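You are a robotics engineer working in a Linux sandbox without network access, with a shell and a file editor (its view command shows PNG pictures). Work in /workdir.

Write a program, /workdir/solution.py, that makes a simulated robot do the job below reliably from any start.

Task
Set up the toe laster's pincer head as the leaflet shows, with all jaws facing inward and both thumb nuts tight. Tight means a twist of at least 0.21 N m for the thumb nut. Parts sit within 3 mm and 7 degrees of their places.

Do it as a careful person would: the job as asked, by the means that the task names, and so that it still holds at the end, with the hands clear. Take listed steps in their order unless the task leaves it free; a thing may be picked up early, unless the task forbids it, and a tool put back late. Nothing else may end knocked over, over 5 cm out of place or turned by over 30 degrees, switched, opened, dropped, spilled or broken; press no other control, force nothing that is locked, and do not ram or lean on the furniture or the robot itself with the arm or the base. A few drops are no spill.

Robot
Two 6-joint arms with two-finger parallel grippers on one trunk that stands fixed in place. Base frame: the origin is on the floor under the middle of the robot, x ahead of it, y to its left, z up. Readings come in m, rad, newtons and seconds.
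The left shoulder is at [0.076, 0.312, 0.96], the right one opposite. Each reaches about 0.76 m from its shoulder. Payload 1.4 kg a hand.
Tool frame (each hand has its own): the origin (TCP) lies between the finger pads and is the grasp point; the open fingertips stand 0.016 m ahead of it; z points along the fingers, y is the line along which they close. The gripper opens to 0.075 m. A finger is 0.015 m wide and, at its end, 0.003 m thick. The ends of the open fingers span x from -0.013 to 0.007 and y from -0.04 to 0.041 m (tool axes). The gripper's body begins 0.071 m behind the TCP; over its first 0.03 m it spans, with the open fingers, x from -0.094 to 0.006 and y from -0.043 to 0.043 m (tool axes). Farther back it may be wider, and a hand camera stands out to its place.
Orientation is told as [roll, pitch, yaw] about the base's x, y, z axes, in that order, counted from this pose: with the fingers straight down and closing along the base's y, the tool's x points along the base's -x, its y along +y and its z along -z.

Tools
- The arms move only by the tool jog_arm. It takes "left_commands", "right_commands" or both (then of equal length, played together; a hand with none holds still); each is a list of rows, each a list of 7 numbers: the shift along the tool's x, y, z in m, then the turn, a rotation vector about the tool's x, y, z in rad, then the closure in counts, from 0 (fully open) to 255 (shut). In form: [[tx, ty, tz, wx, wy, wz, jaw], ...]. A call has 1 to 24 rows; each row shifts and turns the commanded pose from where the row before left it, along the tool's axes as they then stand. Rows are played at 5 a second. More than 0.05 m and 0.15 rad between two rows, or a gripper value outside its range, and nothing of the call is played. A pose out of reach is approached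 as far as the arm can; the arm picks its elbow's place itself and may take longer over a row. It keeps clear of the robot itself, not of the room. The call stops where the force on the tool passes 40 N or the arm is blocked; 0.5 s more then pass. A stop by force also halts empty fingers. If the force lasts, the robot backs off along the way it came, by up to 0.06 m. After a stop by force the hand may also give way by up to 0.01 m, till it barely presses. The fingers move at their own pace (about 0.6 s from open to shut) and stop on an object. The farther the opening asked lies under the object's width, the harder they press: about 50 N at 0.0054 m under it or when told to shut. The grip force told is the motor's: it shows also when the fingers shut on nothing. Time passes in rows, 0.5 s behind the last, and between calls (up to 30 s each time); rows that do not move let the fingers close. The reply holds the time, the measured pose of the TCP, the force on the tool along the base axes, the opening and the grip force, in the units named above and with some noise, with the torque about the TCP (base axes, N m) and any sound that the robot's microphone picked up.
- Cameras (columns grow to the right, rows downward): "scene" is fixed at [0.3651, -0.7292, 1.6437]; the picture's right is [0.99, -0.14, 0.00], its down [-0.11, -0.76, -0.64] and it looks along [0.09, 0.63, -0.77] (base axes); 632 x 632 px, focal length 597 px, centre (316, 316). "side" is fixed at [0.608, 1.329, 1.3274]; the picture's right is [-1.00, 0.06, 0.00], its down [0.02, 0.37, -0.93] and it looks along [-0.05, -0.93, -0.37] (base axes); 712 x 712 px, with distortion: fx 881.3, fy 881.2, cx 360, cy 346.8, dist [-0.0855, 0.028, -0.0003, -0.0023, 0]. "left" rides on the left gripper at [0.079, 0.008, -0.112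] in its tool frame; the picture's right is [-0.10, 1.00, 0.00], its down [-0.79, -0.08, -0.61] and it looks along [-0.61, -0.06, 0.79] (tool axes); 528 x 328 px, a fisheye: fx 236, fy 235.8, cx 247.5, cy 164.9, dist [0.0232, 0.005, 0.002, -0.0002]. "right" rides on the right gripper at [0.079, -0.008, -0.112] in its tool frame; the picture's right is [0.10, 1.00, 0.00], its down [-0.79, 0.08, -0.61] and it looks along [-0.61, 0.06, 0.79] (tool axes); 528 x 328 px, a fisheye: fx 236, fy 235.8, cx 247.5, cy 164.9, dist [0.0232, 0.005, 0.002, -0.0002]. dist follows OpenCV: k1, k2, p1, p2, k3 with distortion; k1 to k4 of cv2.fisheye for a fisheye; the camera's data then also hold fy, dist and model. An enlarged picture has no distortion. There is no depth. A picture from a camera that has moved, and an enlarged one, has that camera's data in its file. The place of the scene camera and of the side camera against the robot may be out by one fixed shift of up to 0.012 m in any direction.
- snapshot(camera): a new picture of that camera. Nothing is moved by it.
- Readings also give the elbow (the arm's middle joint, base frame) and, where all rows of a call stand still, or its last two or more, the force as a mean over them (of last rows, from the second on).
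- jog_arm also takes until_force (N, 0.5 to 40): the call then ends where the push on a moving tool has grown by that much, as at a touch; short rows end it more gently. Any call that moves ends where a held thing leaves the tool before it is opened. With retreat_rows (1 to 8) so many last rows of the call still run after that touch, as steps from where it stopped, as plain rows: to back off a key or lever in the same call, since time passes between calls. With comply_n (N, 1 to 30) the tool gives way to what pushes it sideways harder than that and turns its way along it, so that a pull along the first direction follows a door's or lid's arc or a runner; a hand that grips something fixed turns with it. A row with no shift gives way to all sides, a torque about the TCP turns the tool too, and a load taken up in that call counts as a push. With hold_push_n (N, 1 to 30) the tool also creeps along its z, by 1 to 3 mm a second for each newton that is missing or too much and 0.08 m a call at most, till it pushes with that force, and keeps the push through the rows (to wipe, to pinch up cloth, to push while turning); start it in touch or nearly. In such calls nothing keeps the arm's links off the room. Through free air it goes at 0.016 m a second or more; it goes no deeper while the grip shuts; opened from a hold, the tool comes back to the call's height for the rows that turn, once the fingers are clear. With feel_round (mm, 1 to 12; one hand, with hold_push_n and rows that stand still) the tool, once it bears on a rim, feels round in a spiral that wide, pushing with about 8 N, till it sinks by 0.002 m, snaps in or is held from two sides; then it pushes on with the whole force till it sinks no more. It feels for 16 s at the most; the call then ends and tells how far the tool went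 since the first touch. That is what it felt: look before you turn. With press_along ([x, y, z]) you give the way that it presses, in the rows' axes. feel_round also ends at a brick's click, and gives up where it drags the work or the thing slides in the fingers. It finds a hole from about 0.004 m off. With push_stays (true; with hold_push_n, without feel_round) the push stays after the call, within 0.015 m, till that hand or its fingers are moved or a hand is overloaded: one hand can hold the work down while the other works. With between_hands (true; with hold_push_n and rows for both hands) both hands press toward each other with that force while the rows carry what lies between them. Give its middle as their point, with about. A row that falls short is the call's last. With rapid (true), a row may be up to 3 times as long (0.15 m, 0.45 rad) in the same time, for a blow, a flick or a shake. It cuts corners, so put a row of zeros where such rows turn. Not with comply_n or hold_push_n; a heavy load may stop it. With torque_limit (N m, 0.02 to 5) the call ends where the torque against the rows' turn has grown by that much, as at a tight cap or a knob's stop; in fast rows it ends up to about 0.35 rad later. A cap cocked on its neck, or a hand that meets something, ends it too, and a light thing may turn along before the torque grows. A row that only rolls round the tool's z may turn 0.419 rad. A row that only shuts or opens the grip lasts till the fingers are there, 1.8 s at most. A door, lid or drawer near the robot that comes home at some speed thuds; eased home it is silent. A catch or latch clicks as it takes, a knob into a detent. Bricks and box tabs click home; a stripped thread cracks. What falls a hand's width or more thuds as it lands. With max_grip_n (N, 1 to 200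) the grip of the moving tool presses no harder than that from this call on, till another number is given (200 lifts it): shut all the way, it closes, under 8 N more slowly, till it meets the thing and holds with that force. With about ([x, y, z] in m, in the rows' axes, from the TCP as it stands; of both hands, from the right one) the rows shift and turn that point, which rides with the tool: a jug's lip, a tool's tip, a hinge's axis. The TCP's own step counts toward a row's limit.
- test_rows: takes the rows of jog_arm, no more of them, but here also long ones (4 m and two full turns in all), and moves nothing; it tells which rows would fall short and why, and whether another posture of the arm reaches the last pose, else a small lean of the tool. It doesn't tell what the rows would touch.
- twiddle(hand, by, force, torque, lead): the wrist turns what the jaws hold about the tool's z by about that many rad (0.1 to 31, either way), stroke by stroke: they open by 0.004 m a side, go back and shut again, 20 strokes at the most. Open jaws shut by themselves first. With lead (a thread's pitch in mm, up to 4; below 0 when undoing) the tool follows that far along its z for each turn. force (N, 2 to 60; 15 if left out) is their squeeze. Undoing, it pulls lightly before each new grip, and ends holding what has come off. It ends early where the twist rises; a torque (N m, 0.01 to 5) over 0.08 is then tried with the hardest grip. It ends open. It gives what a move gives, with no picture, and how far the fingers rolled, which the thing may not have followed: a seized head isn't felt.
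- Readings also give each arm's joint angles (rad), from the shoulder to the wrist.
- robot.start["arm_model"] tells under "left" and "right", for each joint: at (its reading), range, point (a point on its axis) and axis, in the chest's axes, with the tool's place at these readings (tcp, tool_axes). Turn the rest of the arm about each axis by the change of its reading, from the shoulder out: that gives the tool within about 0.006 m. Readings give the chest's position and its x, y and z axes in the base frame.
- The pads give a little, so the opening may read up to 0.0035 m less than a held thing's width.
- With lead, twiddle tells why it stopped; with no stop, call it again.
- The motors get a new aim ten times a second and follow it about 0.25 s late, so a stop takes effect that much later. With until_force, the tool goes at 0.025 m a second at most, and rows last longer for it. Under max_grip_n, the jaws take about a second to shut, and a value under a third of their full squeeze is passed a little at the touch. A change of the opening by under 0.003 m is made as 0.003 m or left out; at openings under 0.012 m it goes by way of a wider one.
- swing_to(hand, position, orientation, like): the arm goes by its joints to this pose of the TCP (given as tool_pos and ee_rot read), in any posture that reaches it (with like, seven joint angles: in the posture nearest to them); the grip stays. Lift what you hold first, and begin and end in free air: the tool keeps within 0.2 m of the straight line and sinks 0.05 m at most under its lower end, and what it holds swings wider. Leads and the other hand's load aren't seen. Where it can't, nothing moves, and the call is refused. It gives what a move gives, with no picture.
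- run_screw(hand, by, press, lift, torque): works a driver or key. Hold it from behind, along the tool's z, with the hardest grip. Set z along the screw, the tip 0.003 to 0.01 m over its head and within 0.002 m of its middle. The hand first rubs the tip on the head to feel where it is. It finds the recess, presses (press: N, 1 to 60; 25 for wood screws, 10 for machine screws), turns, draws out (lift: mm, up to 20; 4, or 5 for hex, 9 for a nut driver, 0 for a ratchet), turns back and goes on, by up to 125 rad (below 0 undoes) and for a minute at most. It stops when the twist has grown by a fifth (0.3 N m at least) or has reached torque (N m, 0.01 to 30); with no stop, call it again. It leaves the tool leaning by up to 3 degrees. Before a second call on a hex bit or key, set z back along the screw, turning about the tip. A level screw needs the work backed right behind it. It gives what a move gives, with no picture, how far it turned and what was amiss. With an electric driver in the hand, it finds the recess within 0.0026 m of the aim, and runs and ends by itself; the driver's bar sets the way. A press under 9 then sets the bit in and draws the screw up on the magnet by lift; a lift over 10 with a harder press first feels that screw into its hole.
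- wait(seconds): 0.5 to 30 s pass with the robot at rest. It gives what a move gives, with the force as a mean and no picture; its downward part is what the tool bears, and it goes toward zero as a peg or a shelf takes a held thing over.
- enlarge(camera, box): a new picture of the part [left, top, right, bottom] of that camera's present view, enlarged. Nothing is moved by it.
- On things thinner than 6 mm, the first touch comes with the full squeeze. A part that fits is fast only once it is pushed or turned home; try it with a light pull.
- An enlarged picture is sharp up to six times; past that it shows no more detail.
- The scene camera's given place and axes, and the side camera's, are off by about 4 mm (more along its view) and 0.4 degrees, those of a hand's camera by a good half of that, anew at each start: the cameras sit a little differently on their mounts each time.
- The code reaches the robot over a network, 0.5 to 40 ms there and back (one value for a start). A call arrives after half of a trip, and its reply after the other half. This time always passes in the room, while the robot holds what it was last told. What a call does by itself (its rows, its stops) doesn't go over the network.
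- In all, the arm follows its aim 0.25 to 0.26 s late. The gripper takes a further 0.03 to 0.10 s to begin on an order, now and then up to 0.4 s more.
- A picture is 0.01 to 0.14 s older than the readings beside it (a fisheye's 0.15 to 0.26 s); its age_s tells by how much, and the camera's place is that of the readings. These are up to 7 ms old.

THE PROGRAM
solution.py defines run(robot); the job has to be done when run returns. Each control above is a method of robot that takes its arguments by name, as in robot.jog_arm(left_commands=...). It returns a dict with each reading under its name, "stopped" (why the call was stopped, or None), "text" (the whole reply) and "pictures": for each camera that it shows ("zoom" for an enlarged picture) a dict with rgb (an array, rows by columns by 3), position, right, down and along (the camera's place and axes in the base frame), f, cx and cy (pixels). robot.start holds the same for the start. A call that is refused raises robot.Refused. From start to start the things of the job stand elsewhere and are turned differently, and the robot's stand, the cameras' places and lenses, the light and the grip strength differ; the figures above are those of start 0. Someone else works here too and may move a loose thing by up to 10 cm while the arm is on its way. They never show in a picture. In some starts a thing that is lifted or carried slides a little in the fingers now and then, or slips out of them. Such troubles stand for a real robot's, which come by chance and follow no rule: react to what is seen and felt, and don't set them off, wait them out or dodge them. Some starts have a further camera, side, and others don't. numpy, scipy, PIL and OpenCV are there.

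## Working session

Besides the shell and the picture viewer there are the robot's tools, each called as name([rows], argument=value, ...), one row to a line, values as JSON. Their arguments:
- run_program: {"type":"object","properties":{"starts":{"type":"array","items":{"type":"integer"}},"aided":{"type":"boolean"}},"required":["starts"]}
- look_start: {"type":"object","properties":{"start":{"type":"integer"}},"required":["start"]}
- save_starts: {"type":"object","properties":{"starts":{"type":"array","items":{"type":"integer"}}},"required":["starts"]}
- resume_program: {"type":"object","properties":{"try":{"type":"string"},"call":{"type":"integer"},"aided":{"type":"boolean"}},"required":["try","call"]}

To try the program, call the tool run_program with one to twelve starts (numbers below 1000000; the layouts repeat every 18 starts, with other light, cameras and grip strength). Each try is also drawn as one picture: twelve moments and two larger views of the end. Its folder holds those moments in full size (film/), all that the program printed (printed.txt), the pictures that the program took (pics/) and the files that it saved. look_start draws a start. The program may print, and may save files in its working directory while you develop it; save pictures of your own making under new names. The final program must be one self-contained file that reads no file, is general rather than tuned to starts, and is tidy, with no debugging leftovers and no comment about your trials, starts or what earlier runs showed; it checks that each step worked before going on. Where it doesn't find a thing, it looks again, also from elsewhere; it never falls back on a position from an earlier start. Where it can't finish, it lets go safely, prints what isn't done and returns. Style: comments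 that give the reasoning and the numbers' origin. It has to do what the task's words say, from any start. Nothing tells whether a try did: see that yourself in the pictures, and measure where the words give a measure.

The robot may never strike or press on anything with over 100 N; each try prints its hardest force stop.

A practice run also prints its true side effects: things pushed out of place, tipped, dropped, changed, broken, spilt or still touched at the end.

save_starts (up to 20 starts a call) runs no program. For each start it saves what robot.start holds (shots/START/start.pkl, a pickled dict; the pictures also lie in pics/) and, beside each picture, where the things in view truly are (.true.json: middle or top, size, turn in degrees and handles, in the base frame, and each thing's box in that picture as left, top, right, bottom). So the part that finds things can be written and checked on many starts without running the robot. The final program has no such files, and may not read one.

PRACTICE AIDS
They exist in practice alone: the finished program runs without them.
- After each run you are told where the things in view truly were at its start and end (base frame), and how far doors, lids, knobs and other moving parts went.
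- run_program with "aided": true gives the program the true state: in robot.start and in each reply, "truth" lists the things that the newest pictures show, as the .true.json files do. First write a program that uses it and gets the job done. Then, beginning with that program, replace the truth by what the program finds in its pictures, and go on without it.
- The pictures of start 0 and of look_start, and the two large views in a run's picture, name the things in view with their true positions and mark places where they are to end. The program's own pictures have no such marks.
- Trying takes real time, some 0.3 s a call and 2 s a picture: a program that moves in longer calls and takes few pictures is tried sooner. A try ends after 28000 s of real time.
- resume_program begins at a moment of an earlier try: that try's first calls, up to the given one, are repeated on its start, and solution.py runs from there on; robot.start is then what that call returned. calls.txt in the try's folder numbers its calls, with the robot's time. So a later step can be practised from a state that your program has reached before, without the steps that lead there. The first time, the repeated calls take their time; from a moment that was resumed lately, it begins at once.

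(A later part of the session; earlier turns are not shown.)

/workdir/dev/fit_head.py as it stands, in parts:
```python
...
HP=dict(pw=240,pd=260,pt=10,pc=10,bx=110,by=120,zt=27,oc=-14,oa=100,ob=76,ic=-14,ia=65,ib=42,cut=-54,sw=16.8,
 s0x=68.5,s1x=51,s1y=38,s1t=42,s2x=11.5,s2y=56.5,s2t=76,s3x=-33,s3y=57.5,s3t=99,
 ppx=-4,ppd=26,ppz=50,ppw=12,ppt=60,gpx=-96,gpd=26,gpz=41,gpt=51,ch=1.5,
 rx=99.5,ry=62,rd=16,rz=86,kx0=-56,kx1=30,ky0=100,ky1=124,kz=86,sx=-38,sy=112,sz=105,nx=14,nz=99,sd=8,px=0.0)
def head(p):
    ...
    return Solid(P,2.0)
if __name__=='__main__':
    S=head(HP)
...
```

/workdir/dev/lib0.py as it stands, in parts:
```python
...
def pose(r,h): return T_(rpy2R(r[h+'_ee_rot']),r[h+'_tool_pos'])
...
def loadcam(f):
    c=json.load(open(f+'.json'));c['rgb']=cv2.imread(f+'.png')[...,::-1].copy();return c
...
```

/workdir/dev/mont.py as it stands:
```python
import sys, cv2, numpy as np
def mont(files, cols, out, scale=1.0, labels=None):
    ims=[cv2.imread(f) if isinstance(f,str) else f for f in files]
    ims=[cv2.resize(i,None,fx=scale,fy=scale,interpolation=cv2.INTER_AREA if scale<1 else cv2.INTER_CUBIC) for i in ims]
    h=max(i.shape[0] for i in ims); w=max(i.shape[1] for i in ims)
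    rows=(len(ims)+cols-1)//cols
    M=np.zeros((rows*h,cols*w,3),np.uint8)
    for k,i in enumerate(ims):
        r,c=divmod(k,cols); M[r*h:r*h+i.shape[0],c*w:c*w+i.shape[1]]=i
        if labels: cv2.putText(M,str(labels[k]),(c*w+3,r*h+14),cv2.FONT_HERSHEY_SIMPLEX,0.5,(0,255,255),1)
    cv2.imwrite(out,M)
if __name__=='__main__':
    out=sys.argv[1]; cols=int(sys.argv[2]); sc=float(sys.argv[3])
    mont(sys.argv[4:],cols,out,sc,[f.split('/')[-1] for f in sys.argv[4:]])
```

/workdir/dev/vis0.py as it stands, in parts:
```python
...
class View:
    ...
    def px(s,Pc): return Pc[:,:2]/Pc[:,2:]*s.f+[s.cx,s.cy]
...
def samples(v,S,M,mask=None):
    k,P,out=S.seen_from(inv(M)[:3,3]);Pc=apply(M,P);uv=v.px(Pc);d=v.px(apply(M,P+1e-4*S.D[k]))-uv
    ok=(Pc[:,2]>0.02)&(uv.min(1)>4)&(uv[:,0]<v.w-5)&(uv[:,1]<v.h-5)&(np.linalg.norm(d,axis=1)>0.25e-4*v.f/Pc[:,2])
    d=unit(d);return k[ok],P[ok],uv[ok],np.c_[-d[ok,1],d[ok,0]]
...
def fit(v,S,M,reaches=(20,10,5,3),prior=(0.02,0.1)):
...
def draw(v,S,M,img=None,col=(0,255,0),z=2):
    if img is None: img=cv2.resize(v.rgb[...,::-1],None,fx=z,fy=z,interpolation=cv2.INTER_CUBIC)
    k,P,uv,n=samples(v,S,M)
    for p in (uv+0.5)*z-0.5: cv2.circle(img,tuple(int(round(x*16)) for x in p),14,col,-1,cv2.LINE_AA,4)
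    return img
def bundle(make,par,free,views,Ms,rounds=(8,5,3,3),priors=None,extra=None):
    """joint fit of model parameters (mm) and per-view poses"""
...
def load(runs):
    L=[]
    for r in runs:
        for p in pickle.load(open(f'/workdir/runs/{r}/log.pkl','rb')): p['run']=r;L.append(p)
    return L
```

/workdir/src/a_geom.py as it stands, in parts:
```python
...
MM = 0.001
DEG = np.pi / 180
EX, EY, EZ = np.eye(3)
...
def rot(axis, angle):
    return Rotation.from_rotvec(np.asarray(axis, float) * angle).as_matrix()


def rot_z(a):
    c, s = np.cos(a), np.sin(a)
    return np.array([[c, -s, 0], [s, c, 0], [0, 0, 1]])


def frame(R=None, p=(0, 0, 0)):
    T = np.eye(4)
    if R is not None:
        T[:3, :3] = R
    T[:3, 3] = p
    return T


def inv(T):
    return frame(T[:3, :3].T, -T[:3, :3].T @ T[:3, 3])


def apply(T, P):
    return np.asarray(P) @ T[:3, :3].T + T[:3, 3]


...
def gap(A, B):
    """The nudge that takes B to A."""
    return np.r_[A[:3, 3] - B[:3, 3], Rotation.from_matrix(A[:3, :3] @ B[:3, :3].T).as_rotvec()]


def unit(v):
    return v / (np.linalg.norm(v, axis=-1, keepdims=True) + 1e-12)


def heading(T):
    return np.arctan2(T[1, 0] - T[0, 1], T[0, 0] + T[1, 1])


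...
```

View /workdir/view/a.png

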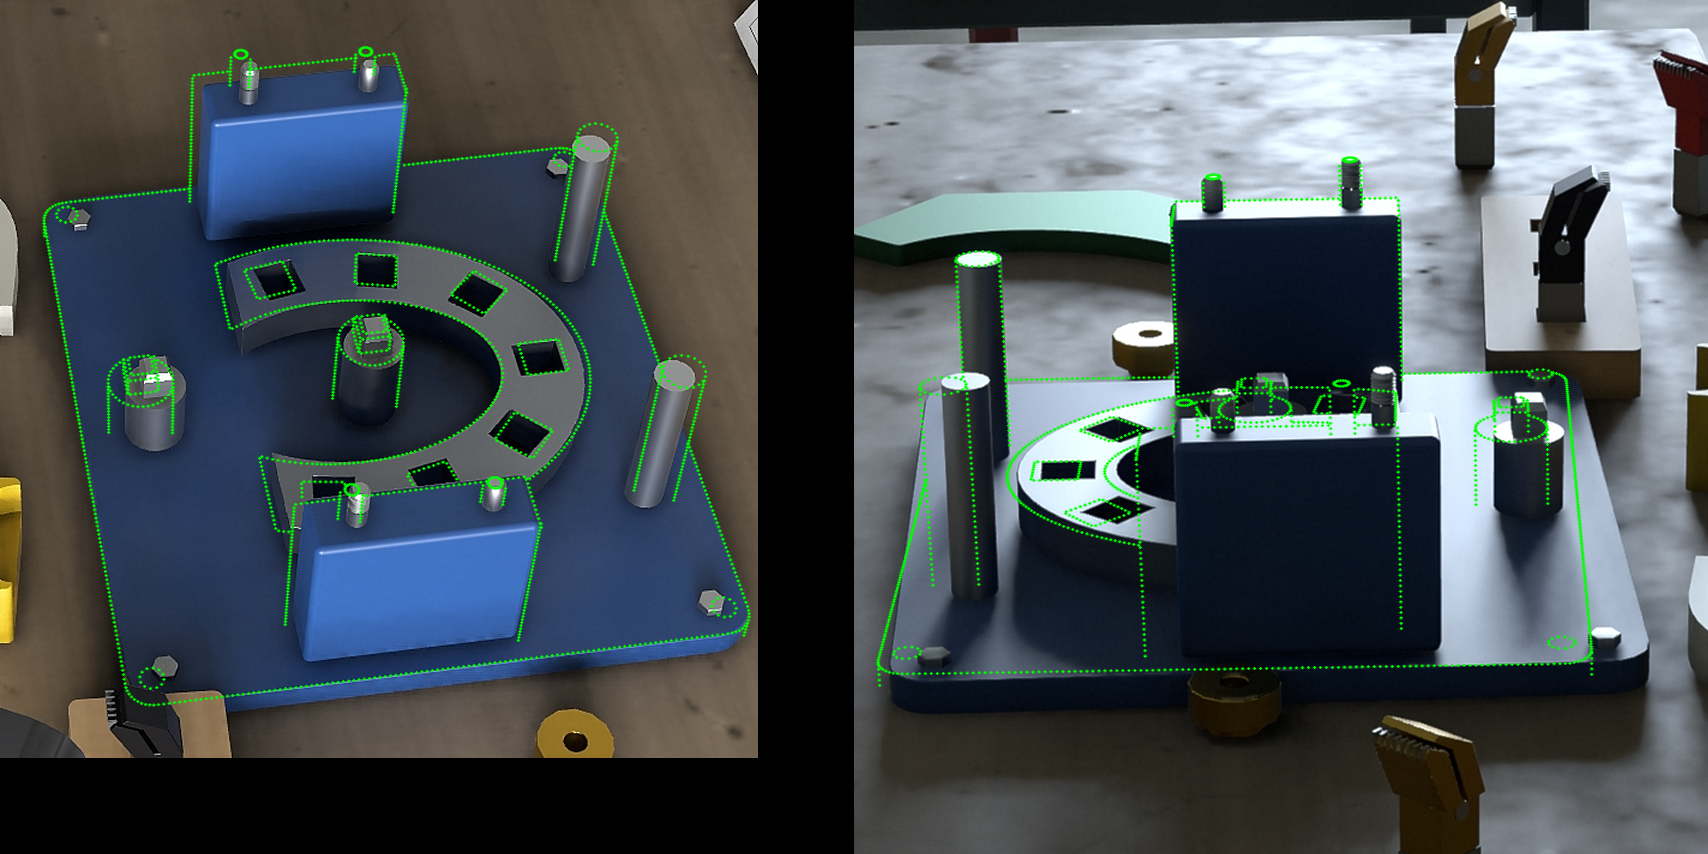

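```bash
cd /workdir/dev; cat >> vis0.py <<'EOF'
def edge_maps(v,k):
    im=cv2.resize(v.log,None,fx=1/k,fy=1/k,interpolation=cv2.INTER_AREA)
    gx=cv2.Sobel(im,cv2.CV_32F,1,0)/8;gy=cv2.Sobel(im,cv2.CV_32F,0,1)/8
    out=[]
    for a in np.arange(8)*np.pi/8:
        g=np.linalg.norm(gx*np.cos(a)+gy*np.sin(a),axis=2);h=np.linalg.norm(-gx*np.sin(a)+gy*np.cos(a),axis=2)
        g=np.maximum(g-h,0);g=g*g/(g*g+0.05**2)
        out.append(cv2.GaussianBlur(g,(0,0),0.8))
    return np.array(out)
def search(v,S,M,reach_px=60,rolls=(-6,-4,-2,0,2,4,6),scales=(1,),k=3):
    E=edge_maps(v,k);r=int(reach_px/k);Ep=np.pad(E,((0,0),(r+1,r+1),(r+1,r+1)),constant_values=0.12);best=(-1,)
    c=apply(M,S.middle);ax=unit(np.array([(v.w/2-v.cx)/v.f,(v.h/2-v.cy)/v.f,1]))
    for sc in scales:
      for a in rolls:
        M1=frame(rot(ax,a*DEG),ax*(sc-1)*np.linalg.norm(c))@M
        kk,P,uv,n=samples(v,S,M1)
        if len(kk)<10: continue
        st=max(1,len(kk)//300);uv,n=uv[::st],n[::st]
        b=np.round(np.arctan2(n[:,1],n[:,0])/(np.pi/8)).astype(int)%8;ij=np.round((uv+0.5)/k-0.5).astype(int)
        acc=np.zeros((2*r+1,2*r+1),np.float32)
        for (x,y),o in zip(ij,b): acc+=Ep[o,y+1:y+2*r+2,x+1:x+2*r+2]
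        acc/=len(ij);y,x=np.unravel_index(acc.argmax(),acc.shape)
        if acc[y,x]>best[0]:
            m=uv.mean(0);d0=unit(np.r_[(m-[v.cx,v.cy])/v.f,1]);d1=unit(np.r_[(m+k*np.array([x-r,y-r])-[v.cx,v.cy])/v.f,1])
            best=(acc[y,x],frame(rot(np.cross(d0,d1),1))@M1)
    return best[1] if len(best)>1 else M
EOF
cat > fit_head2.py <<'EOF'
from fit_head import *
import lib0
a=View(lib0.loadcam('/workdir/runs/002_start0/pics/004_zoom'));b=View(lib0.loadcam('/workdir/runs/002_start0/pics/006_zoom'))
H=frame(None,(0.5945,-0.0475,0.74));S=head(HP)
views=[a,b];Ms=[search(v,S,inv(v.pose)@H,30,(0,)) for v in views]
free=[k for k in HP if k not in('bx','by','pt','ch','sd')]
par,Ms=bundle(head,HP,free,views,Ms,(8,8,6,5,4,3,3))
S=head(par)
L=load(['006_start5','006_start15']);V=[];MM_=[];idx=[]
for run,c in(('006_start5',(0.3892,-0.0526)),('006_start15',(0.3877,-0.0114))):
    Hs=[(i,p) for i,p in enumerate(L) if p['run']==run and p['tag'][0]=='head']
    v=View(Hs[0][1]);best=(0,)
    for yaw in range(-20,21,3):
        M=search(v,S,inv(v.pose)@frame(rot_z(yaw*DEG),(*c,0.74)),90,(0,));M,sc=fit(v,S,M,(6,4,3),(0.001,0.003))
        if sc>best[0]: best=(sc,M,yaw)
    Hw=v.pose@best[1];print(run,best[0],best[2],Hw[:3,3],heading(Hw)/DEG)
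    for i,p in Hs:
        v=View(p);hand=p['tag'][1] in('left','right')
        M=search(v,S,inv(v.pose)@Hw,int(v.f*0.1) if hand else 70,(-6,-4,-2,0,2,4,6) if hand else(0,),(0.95,1,1.05) if hand else(1,));M,sc=fit(v,S,M,(10,6,4,3),(0.005,0.02) if hand else(0.001,0.003))
        g=gap(Hw@inv(M),v.pose);print(i,p['tag'][1],round(sc,2),(g[:3]*1000).round(1),(g[3:]/DEG).round(1))
        if sc>0.35: V.append(v);MM_.append(M);idx.append(i)
par,M2=bundle(head,par,free,views+V,Ms+MM_,(5,4,3,3,3))
pickle.dump((par,idx,M2[2:]),open('head_fit.pkl','wb'))
S=head(par);mont([draw(V[j],S,M2[2+j],z=1)[:528,:528] for j in range(0,len(V),len(V)//6)][:6],3,'/workdir/view/a.png')
EOF
time python3 fit_head2.py
```

```text
rms px 0.61 pw=231.98(0.23) pd=269.27(0.22) pc=19.15(0.36) zt=27.93(0.05) oc=-11.85(0.34) oa=97.70(0.36) ob=77.91(0.11) ic=-11.78(0.25) ia=62.82(0.27) ib=42.99(0.09) cut=-51.94(0.12) sw=17.66(0.07) s0x=68.03(0.14) s1x=50.27(0.13) s1y=37.75(0.09) s1t=47.26(0.62) s2x=11.29(0.13) s2y=57.05(0.14) s2t=78.11(0.74) s3x=-31.37(0.13) s3y=57.80(0.13) s3t=101.52(0.72) ppx=-3.97(0.10) ppd=24.90(0.13) ppz=48.16(0.14) ppw=12.30(0.07) ppt=60.74(0.12) gpx=-95.13(0.12) gpd=24.93(0.11) gpz=38.05(0.11) gpt=51.00(0.14) rx=99.27(0.12) ry=62.06(0.09) rd=15.90(0.06) rz=86.22(0.11) kx0=-55.86(0.11) kx1=29.90(0.10) ky0=99.08(0.15) ky1=124.68(0.16) kz=86.34(0.11) sx=-38.06(0.11) sy=111.91(0.13) sz=105.25(0.12) nx=14.04(0.11) nz=99.27(0.11) px=-0.23(0.11)
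006_start5 0.669622004494148 -2 [ 0.3863 -0.0399  0.7513] -0.0010008500254762207
0 scene 0.67 [-0.2  0.1  0.1] [-0. -0. -0.]
1 scene 0.62 [-1.8 -0.9 -3. ] [ 0.1 -0.1  0. ]
2 scene 0.64 [ 0.  -0.3  1.3] [-0.  0. -0.]
3 scene 0.64 [-0.2  1.2  0.1] [-0.  0. -0.]
4 scene 0.64 [-3.4 -0.5  0.3] [ 0.  -0.1 -0.1]
20 side 0.38 [-2.8  3.6  5.9] [ 0.2 -0.2 -0.1]
21 side 0.55 [-2.2  4.2  6.7] [ 0.2 -0.1 -0.1]
22 side 0.28 [-1.4  2.2  4.4] [ 0.1 -0.1 -0.1]
23 side 0.17 [-7.7 -0.1 -0. ] [-0.6 -0.9  0.6]
24 side 0.44 [-2.1  4.4  6.8] [ 0.2 -0.  -0.1]
40 right 0.37 [-13.5  20.8  -8.7] [ 2.  -6.4 -4. ]
41 right 0.74 [-13.8  19.6   0.6] [ 1.6 -5.5 -2. ]
42 right 0.34 [4.7 2.7 6.9] [ 4.8 -1.9 -2.2]
43 right 0.34 [14.5  7.7 -0.5] [ 3.7 -0.7 -0.3]
44 right 0.33 [ 3.3 19.6  1.7] [ 1.5 -2.1 -1.7]
45 right 0.34 [ -7.7   6.4 -16.5] [ 4.6 -4.5 -1.4]
46 right 0.2 [13.6 -5.2 16.1] [ 5.4 -1.1  5. ]
47 right 0.35 [-14.2   6.1   3.7] [ 4.8 -4.3 -5.3]
48 right 0.22 [ 12.2 -13.2   1.5] [ 6.7  0.2 -0.5]
49 right 0.26 [ 9.1  9.9 -2.1] [ 4.2 -2.1  4.5]
50 right 0.33 [ 3.6 10.4 11. ] [ 4.4 -2.2 -1.6]
51 right 0.23 [-3.4 -0.4  3. ] [ 5.3 -3.9 -1.1]
52 right 0.63 [-9.3 22.7  6.9] [ 2.8 -5.3 -2.2]
53 right 0.18 [ 7.8  3.5 -8.4] [ 0.9  0.9 -1.2]
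54 right 0.16 [  3.8   5.  -13.4] [-2.  -0.8  2.2]
77 left 0.69 [-1.5  2.3  5.3] [ 0.5 -1.3  2.8]
78 left 0.69 [-0.   0.9  6. ] [ 0.8 -1.   2.9]
79 left 0.57 [0.3 1.  5.2] [ 0.7 -1.   2.9]
80 left 0.65 [-0.8  1.8  5.8] [ 0.6 -1.2  2.9]
81 left 0.71 [-1.3  2.3  5.5] [ 0.5 -1.3  2.8]
006_start15 0.6663754573328745 1 [0.3787 0.0013 0.7464] 0.3541974888389712
100 scene 0.67 [ 0.1  0.  -0. ] [-0.  0.  0.]
101 scene 0.6 [-1.6 -0.6 -0.2] [ 0.  -0.1 -0. ]
102 scene 0.63 [ 0.7 -1.   0.1] [0.1 0.  0. ]
103 scene 0.63 [-0.3  0.3  0.5] [-0. -0. -0.]
104 scene 0.63 [-4.3  0.2  1.8] [-0.  -0.2 -0.1]
120 side 0.48 [ 1.5 -9.4 -2.8] [0.1 0.  0.6]
121 side 0.59 [ 1.5 -9.4 -2.8] [ 0.  -0.   0.7]
122 side 0.34 [ 2.2 -7.6 -4.6] [0.2 0.2 0.5]
123 side 0.48 [ 2.1 -8.8 -3.4] [0.1 0.1 0.6]
124 side 0.57 [ 0.7 -9.4 -3. ] [ 0.1 -0.   0.6]
140 right 0.65 [-6.8 -1.8  5.1] [1.3 1.1 0. ]
141 right 0.65 [-6.6 -2.8  7.2] [1.6 1.3 0.1]
142 right 0.64 [-7.1 -2.5  4.3] [1.4 1.  0. ]
143 right 0.62 [-6.4 -2.   5.3] [1.4 1.2 0. ]
144 right 0.67 [-7.2 -1.7  5.1] [1.3 1.  0. ]
164 left 0.71 [ 3.9  0.2 -0.3] [2.8 0.8 4.1]
165 left 0.72 [ 4.4 -0.4  0.4] [3.  1.  4.2]
166 left 0.66 [ 4.8 -0.5 -0.1] [3.  1.  4.2]
167 left 0.67 [4.3 0.1 0.3] [2.8 0.9 4.2]
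168 left 0.72 [3.6 0.5 0. ] [2.8 0.8 4.1]
rms px 0.75 pw=231.24(0.07) pd=269.14(0.06) pc=16.90(0.12) zt=27.74(0.02) oc=-11.90(0.06) oa=97.95(0.06) ob=77.94(0.02) ic=-11.88(0.05) ia=62.86(0.04) ib=42.89(0.02) cut=-51.93(0.03) sw=17.32(0.01) s0x=67.91(0.04) s1x=50.01(0.04) s1y=37.58(0.02) s1t=46.90(0.14) s2x=11.41(0.03) s2y=57.14(0.02) s2t=77.39(0.13) s3x=-31.26(0.03) s3y=57.75(0.02) s3t=100.60(0.14) ppx=-3.99(0.03) ppd=25.15(0.02) ppz=48.07(0.03) ppw=12.02(0.01) ppt=60.66(0.03) gpx=-95.00(0.03) gpd=25.10(0.02) gpz=37.98(0.03) gpt=50.80(0.04) rx=98.93(0.04) ry=62.07(0.02) rd=16.04(0.02) rz=85.90(0.04) kx0=-55.93(0.03) kx1=29.85(0.03) ky0=98.98(0.03) ky1=124.93(0.03) kz=85.94(0.03) sx=-38.02(0.03) sy=111.98(0.03) sz=105.06(0.04) nx=13.96(0.04) nz=99.09(0.04) px=-0.12(0.04)
real	0m25.141s
user	0m26.902s
sys	0m0.569s
```

View /workdir/view/a.png

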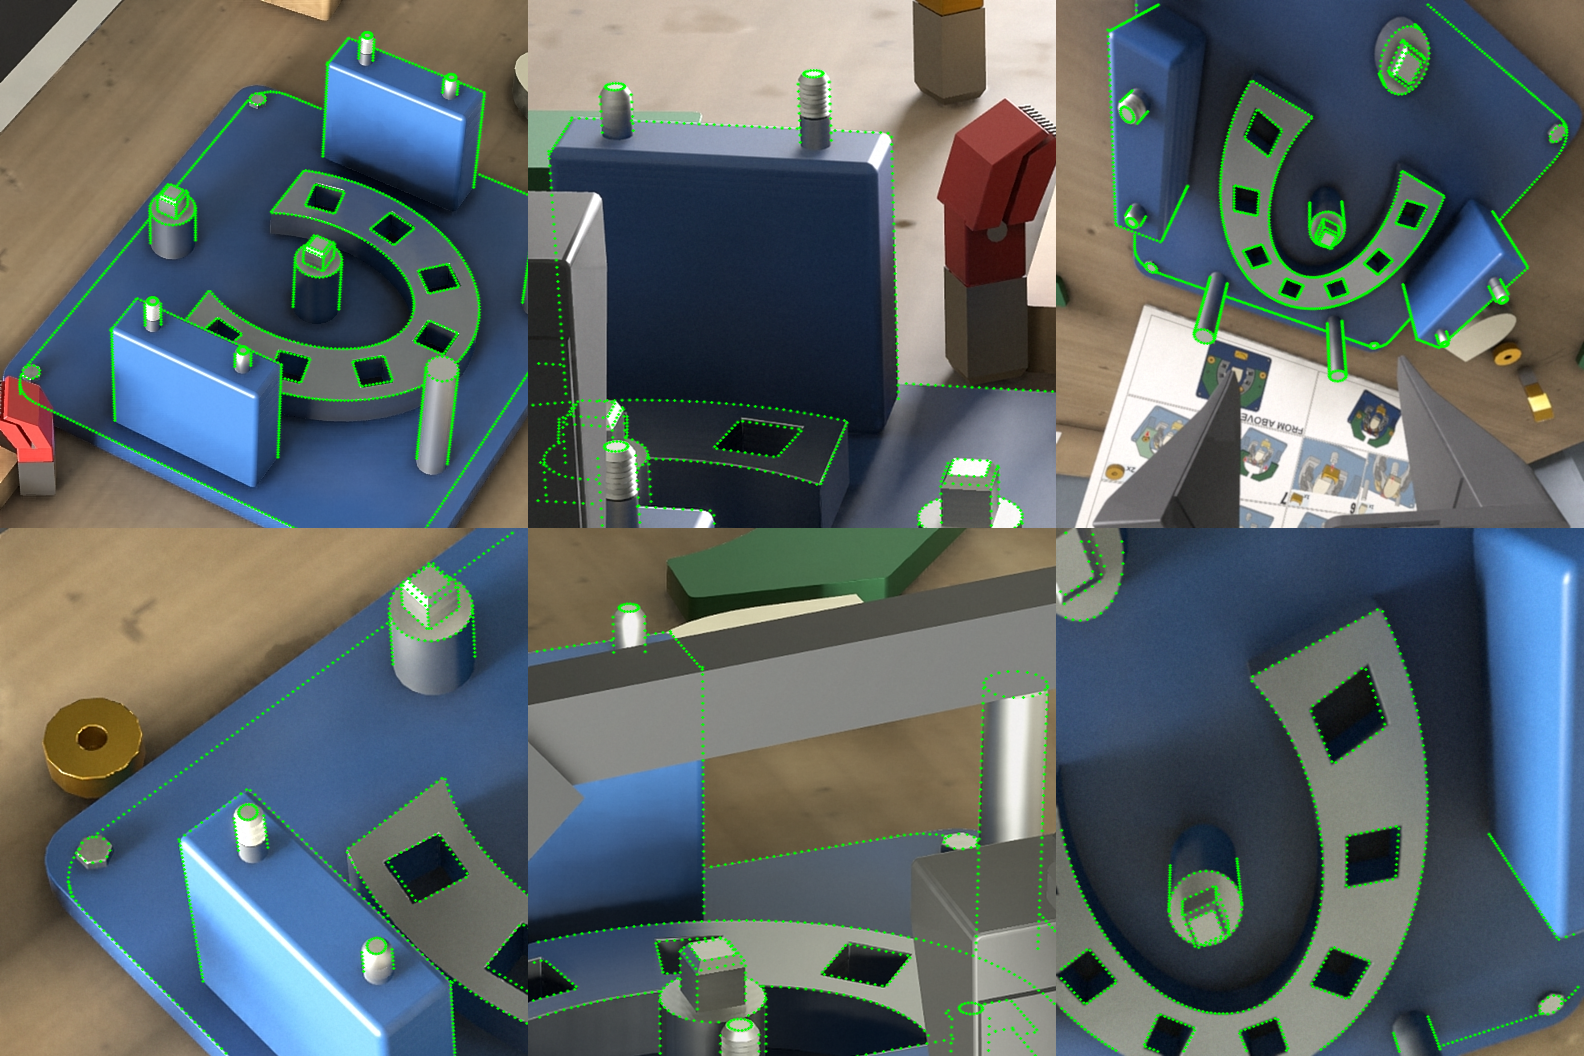

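```bash
cd /workdir/dev; cat > rect.py <<'EOF'
from vis0 import *
def rect(v,T,x0,x1,y0,y1,s=8,grid=10):
    """image of plane z=0 of frame T (world), with a mm grid"""
    xs=np.arange(x0,x1,1/s);ys=np.arange(y1,y0,-1/s);X,Y=np.meshgrid(xs,ys)
    uv=v.px(apply(inv(v.pose)@T,np.c_[X.ravel(),Y.ravel(),0*X.ravel()]*MM)).astype(np.float32)
    im=cv2.remap(v.rgb[...,::-1].copy(),uv[:,0].reshape(X.shape),uv[:,1].reshape(X.shape),cv2.INTER_CUBIC)
    o=im.copy()
    for x in range(int(np.ceil(x0/grid))*grid,int(x1),grid):
        cv2.line(o,(int((x-x0)*s),0),(int((x-x0)*s),len(ys)),(255,255,0),1);cv2.putText(im,str(x),(int((x-x0)*s)+2,12),0,0.4,(255,255,255));cv2.putText(o,str(x),(int((x-x0)*s)+2,12),0,0.4,(255,255,255))
    for y in range(int(np.ceil(y0/grid))*grid,int(y1),grid):
        cv2.line(o,(0,int((y1-y)*s)),(len(xs),int((y1-y)*s)),(255,255,0),1);cv2.putText(im,str(y),(2,int((y1-y)*s)-2),0,0.4,(255,255,255));cv2.putText(o,str(y),(2,int((y1-y)*s)-2),0,0.4,(255,255,255))
    return cv2.addWeighted(im,0.65,o,0.35,0)
def truthT(t,z=None):
    c=np.array(t['centre']);c[2]=t['foot_top_z'][0] if z is None else z
    return frame(rot_z(t['yaw']*DEG),c)
if __name__=='__main__':
    L=load(['006_start5','006_start15']);ims=[]
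    for i in (126,30,5,26):
        v=View(L[i]);t=L[i]['tag'][2];T=truthT(t);e=apply(inv(T),v.pose[:3,3]);print(i,unit(e))
        w=t['size'][0]/2*np.sign(e[0])
        ims.append(rect(v,T@frame(np.array([EY,EZ,EX]).T,(w,0,0)),-25,25,-12,90,8,5))
    mont(ims,4,'../view/a.png')
    ims=[]
    for i,(a,b,s) in ((12,(50,50,5)),(112,(50,50,5)),(113,(50,50,5)),(14,(110,110,2.27)),(115,(110,110,2.27)),(119,(110,110,2.27))):
        v=View(L[i]);t=L[i]['tag'][2];T=truthT(t,t['foot_top_z'][1]);print(i,t)
        ims.append(rect(v,T,-a,a,-b,b,s,10 if s>3 else 20))
    mont(ims,3,'../view/b.png')
EOF
python3 rect.py
```

```text
126 [ 0.9061 -0.0663  0.4178]
30 [-0.7931 -0.0398  0.6078]
5 [0.5931 0.0577 0.8031]
26 [ 0.7118 -0.357   0.6049]
12 {'name': 'insole pad', 'centre': [0.428, 0.17, 0.75], 'size': [0.048, 0.072, 0.02], 'yaw': 79.0, 'tilt': 0, 'foot_top_z': [0.74, 0.76]}
112 {'name': 'insole pad', 'centre': [0.489, 0.252, 0.75], 'size': [0.048, 0.072, 0.02], 'yaw': 90.0, 'tilt': 0, 'foot_top_z': [0.74, 0.76]}
113 {'name': 'last guide', 'centre': [0.477, -0.225, 0.759], 'size': [0.054, 0.028, 0.038], 'yaw': 104.0, 'tilt': 0, 'foot_top_z': [0.74, 0.778]}
14 {'name': 'wiper plate', 'centre': [0.365, 0.365, 0.745], 'size': [0.116, 0.172, 0.01], 'yaw': 173.0, 'tilt': 0, 'foot_top_z': [0.74, 0.75]}
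115 {'name': 'wiper plate', 'centre': [0.433, -0.352, 0.745], 'size': [0.116, 0.172, 0.01], 'yaw': 86.0, 'tilt': 180, 'foot_top_z': [0.74, 0.75]}
119 {'name': 'pincer holder', 'centre': [0.25, -0.275, 0.75], 'size': [0.19, 0.06, 0.02], 'yaw': -90.0, 'tilt': 0, 'foot_top_z': [0.74, 0.76]}
```

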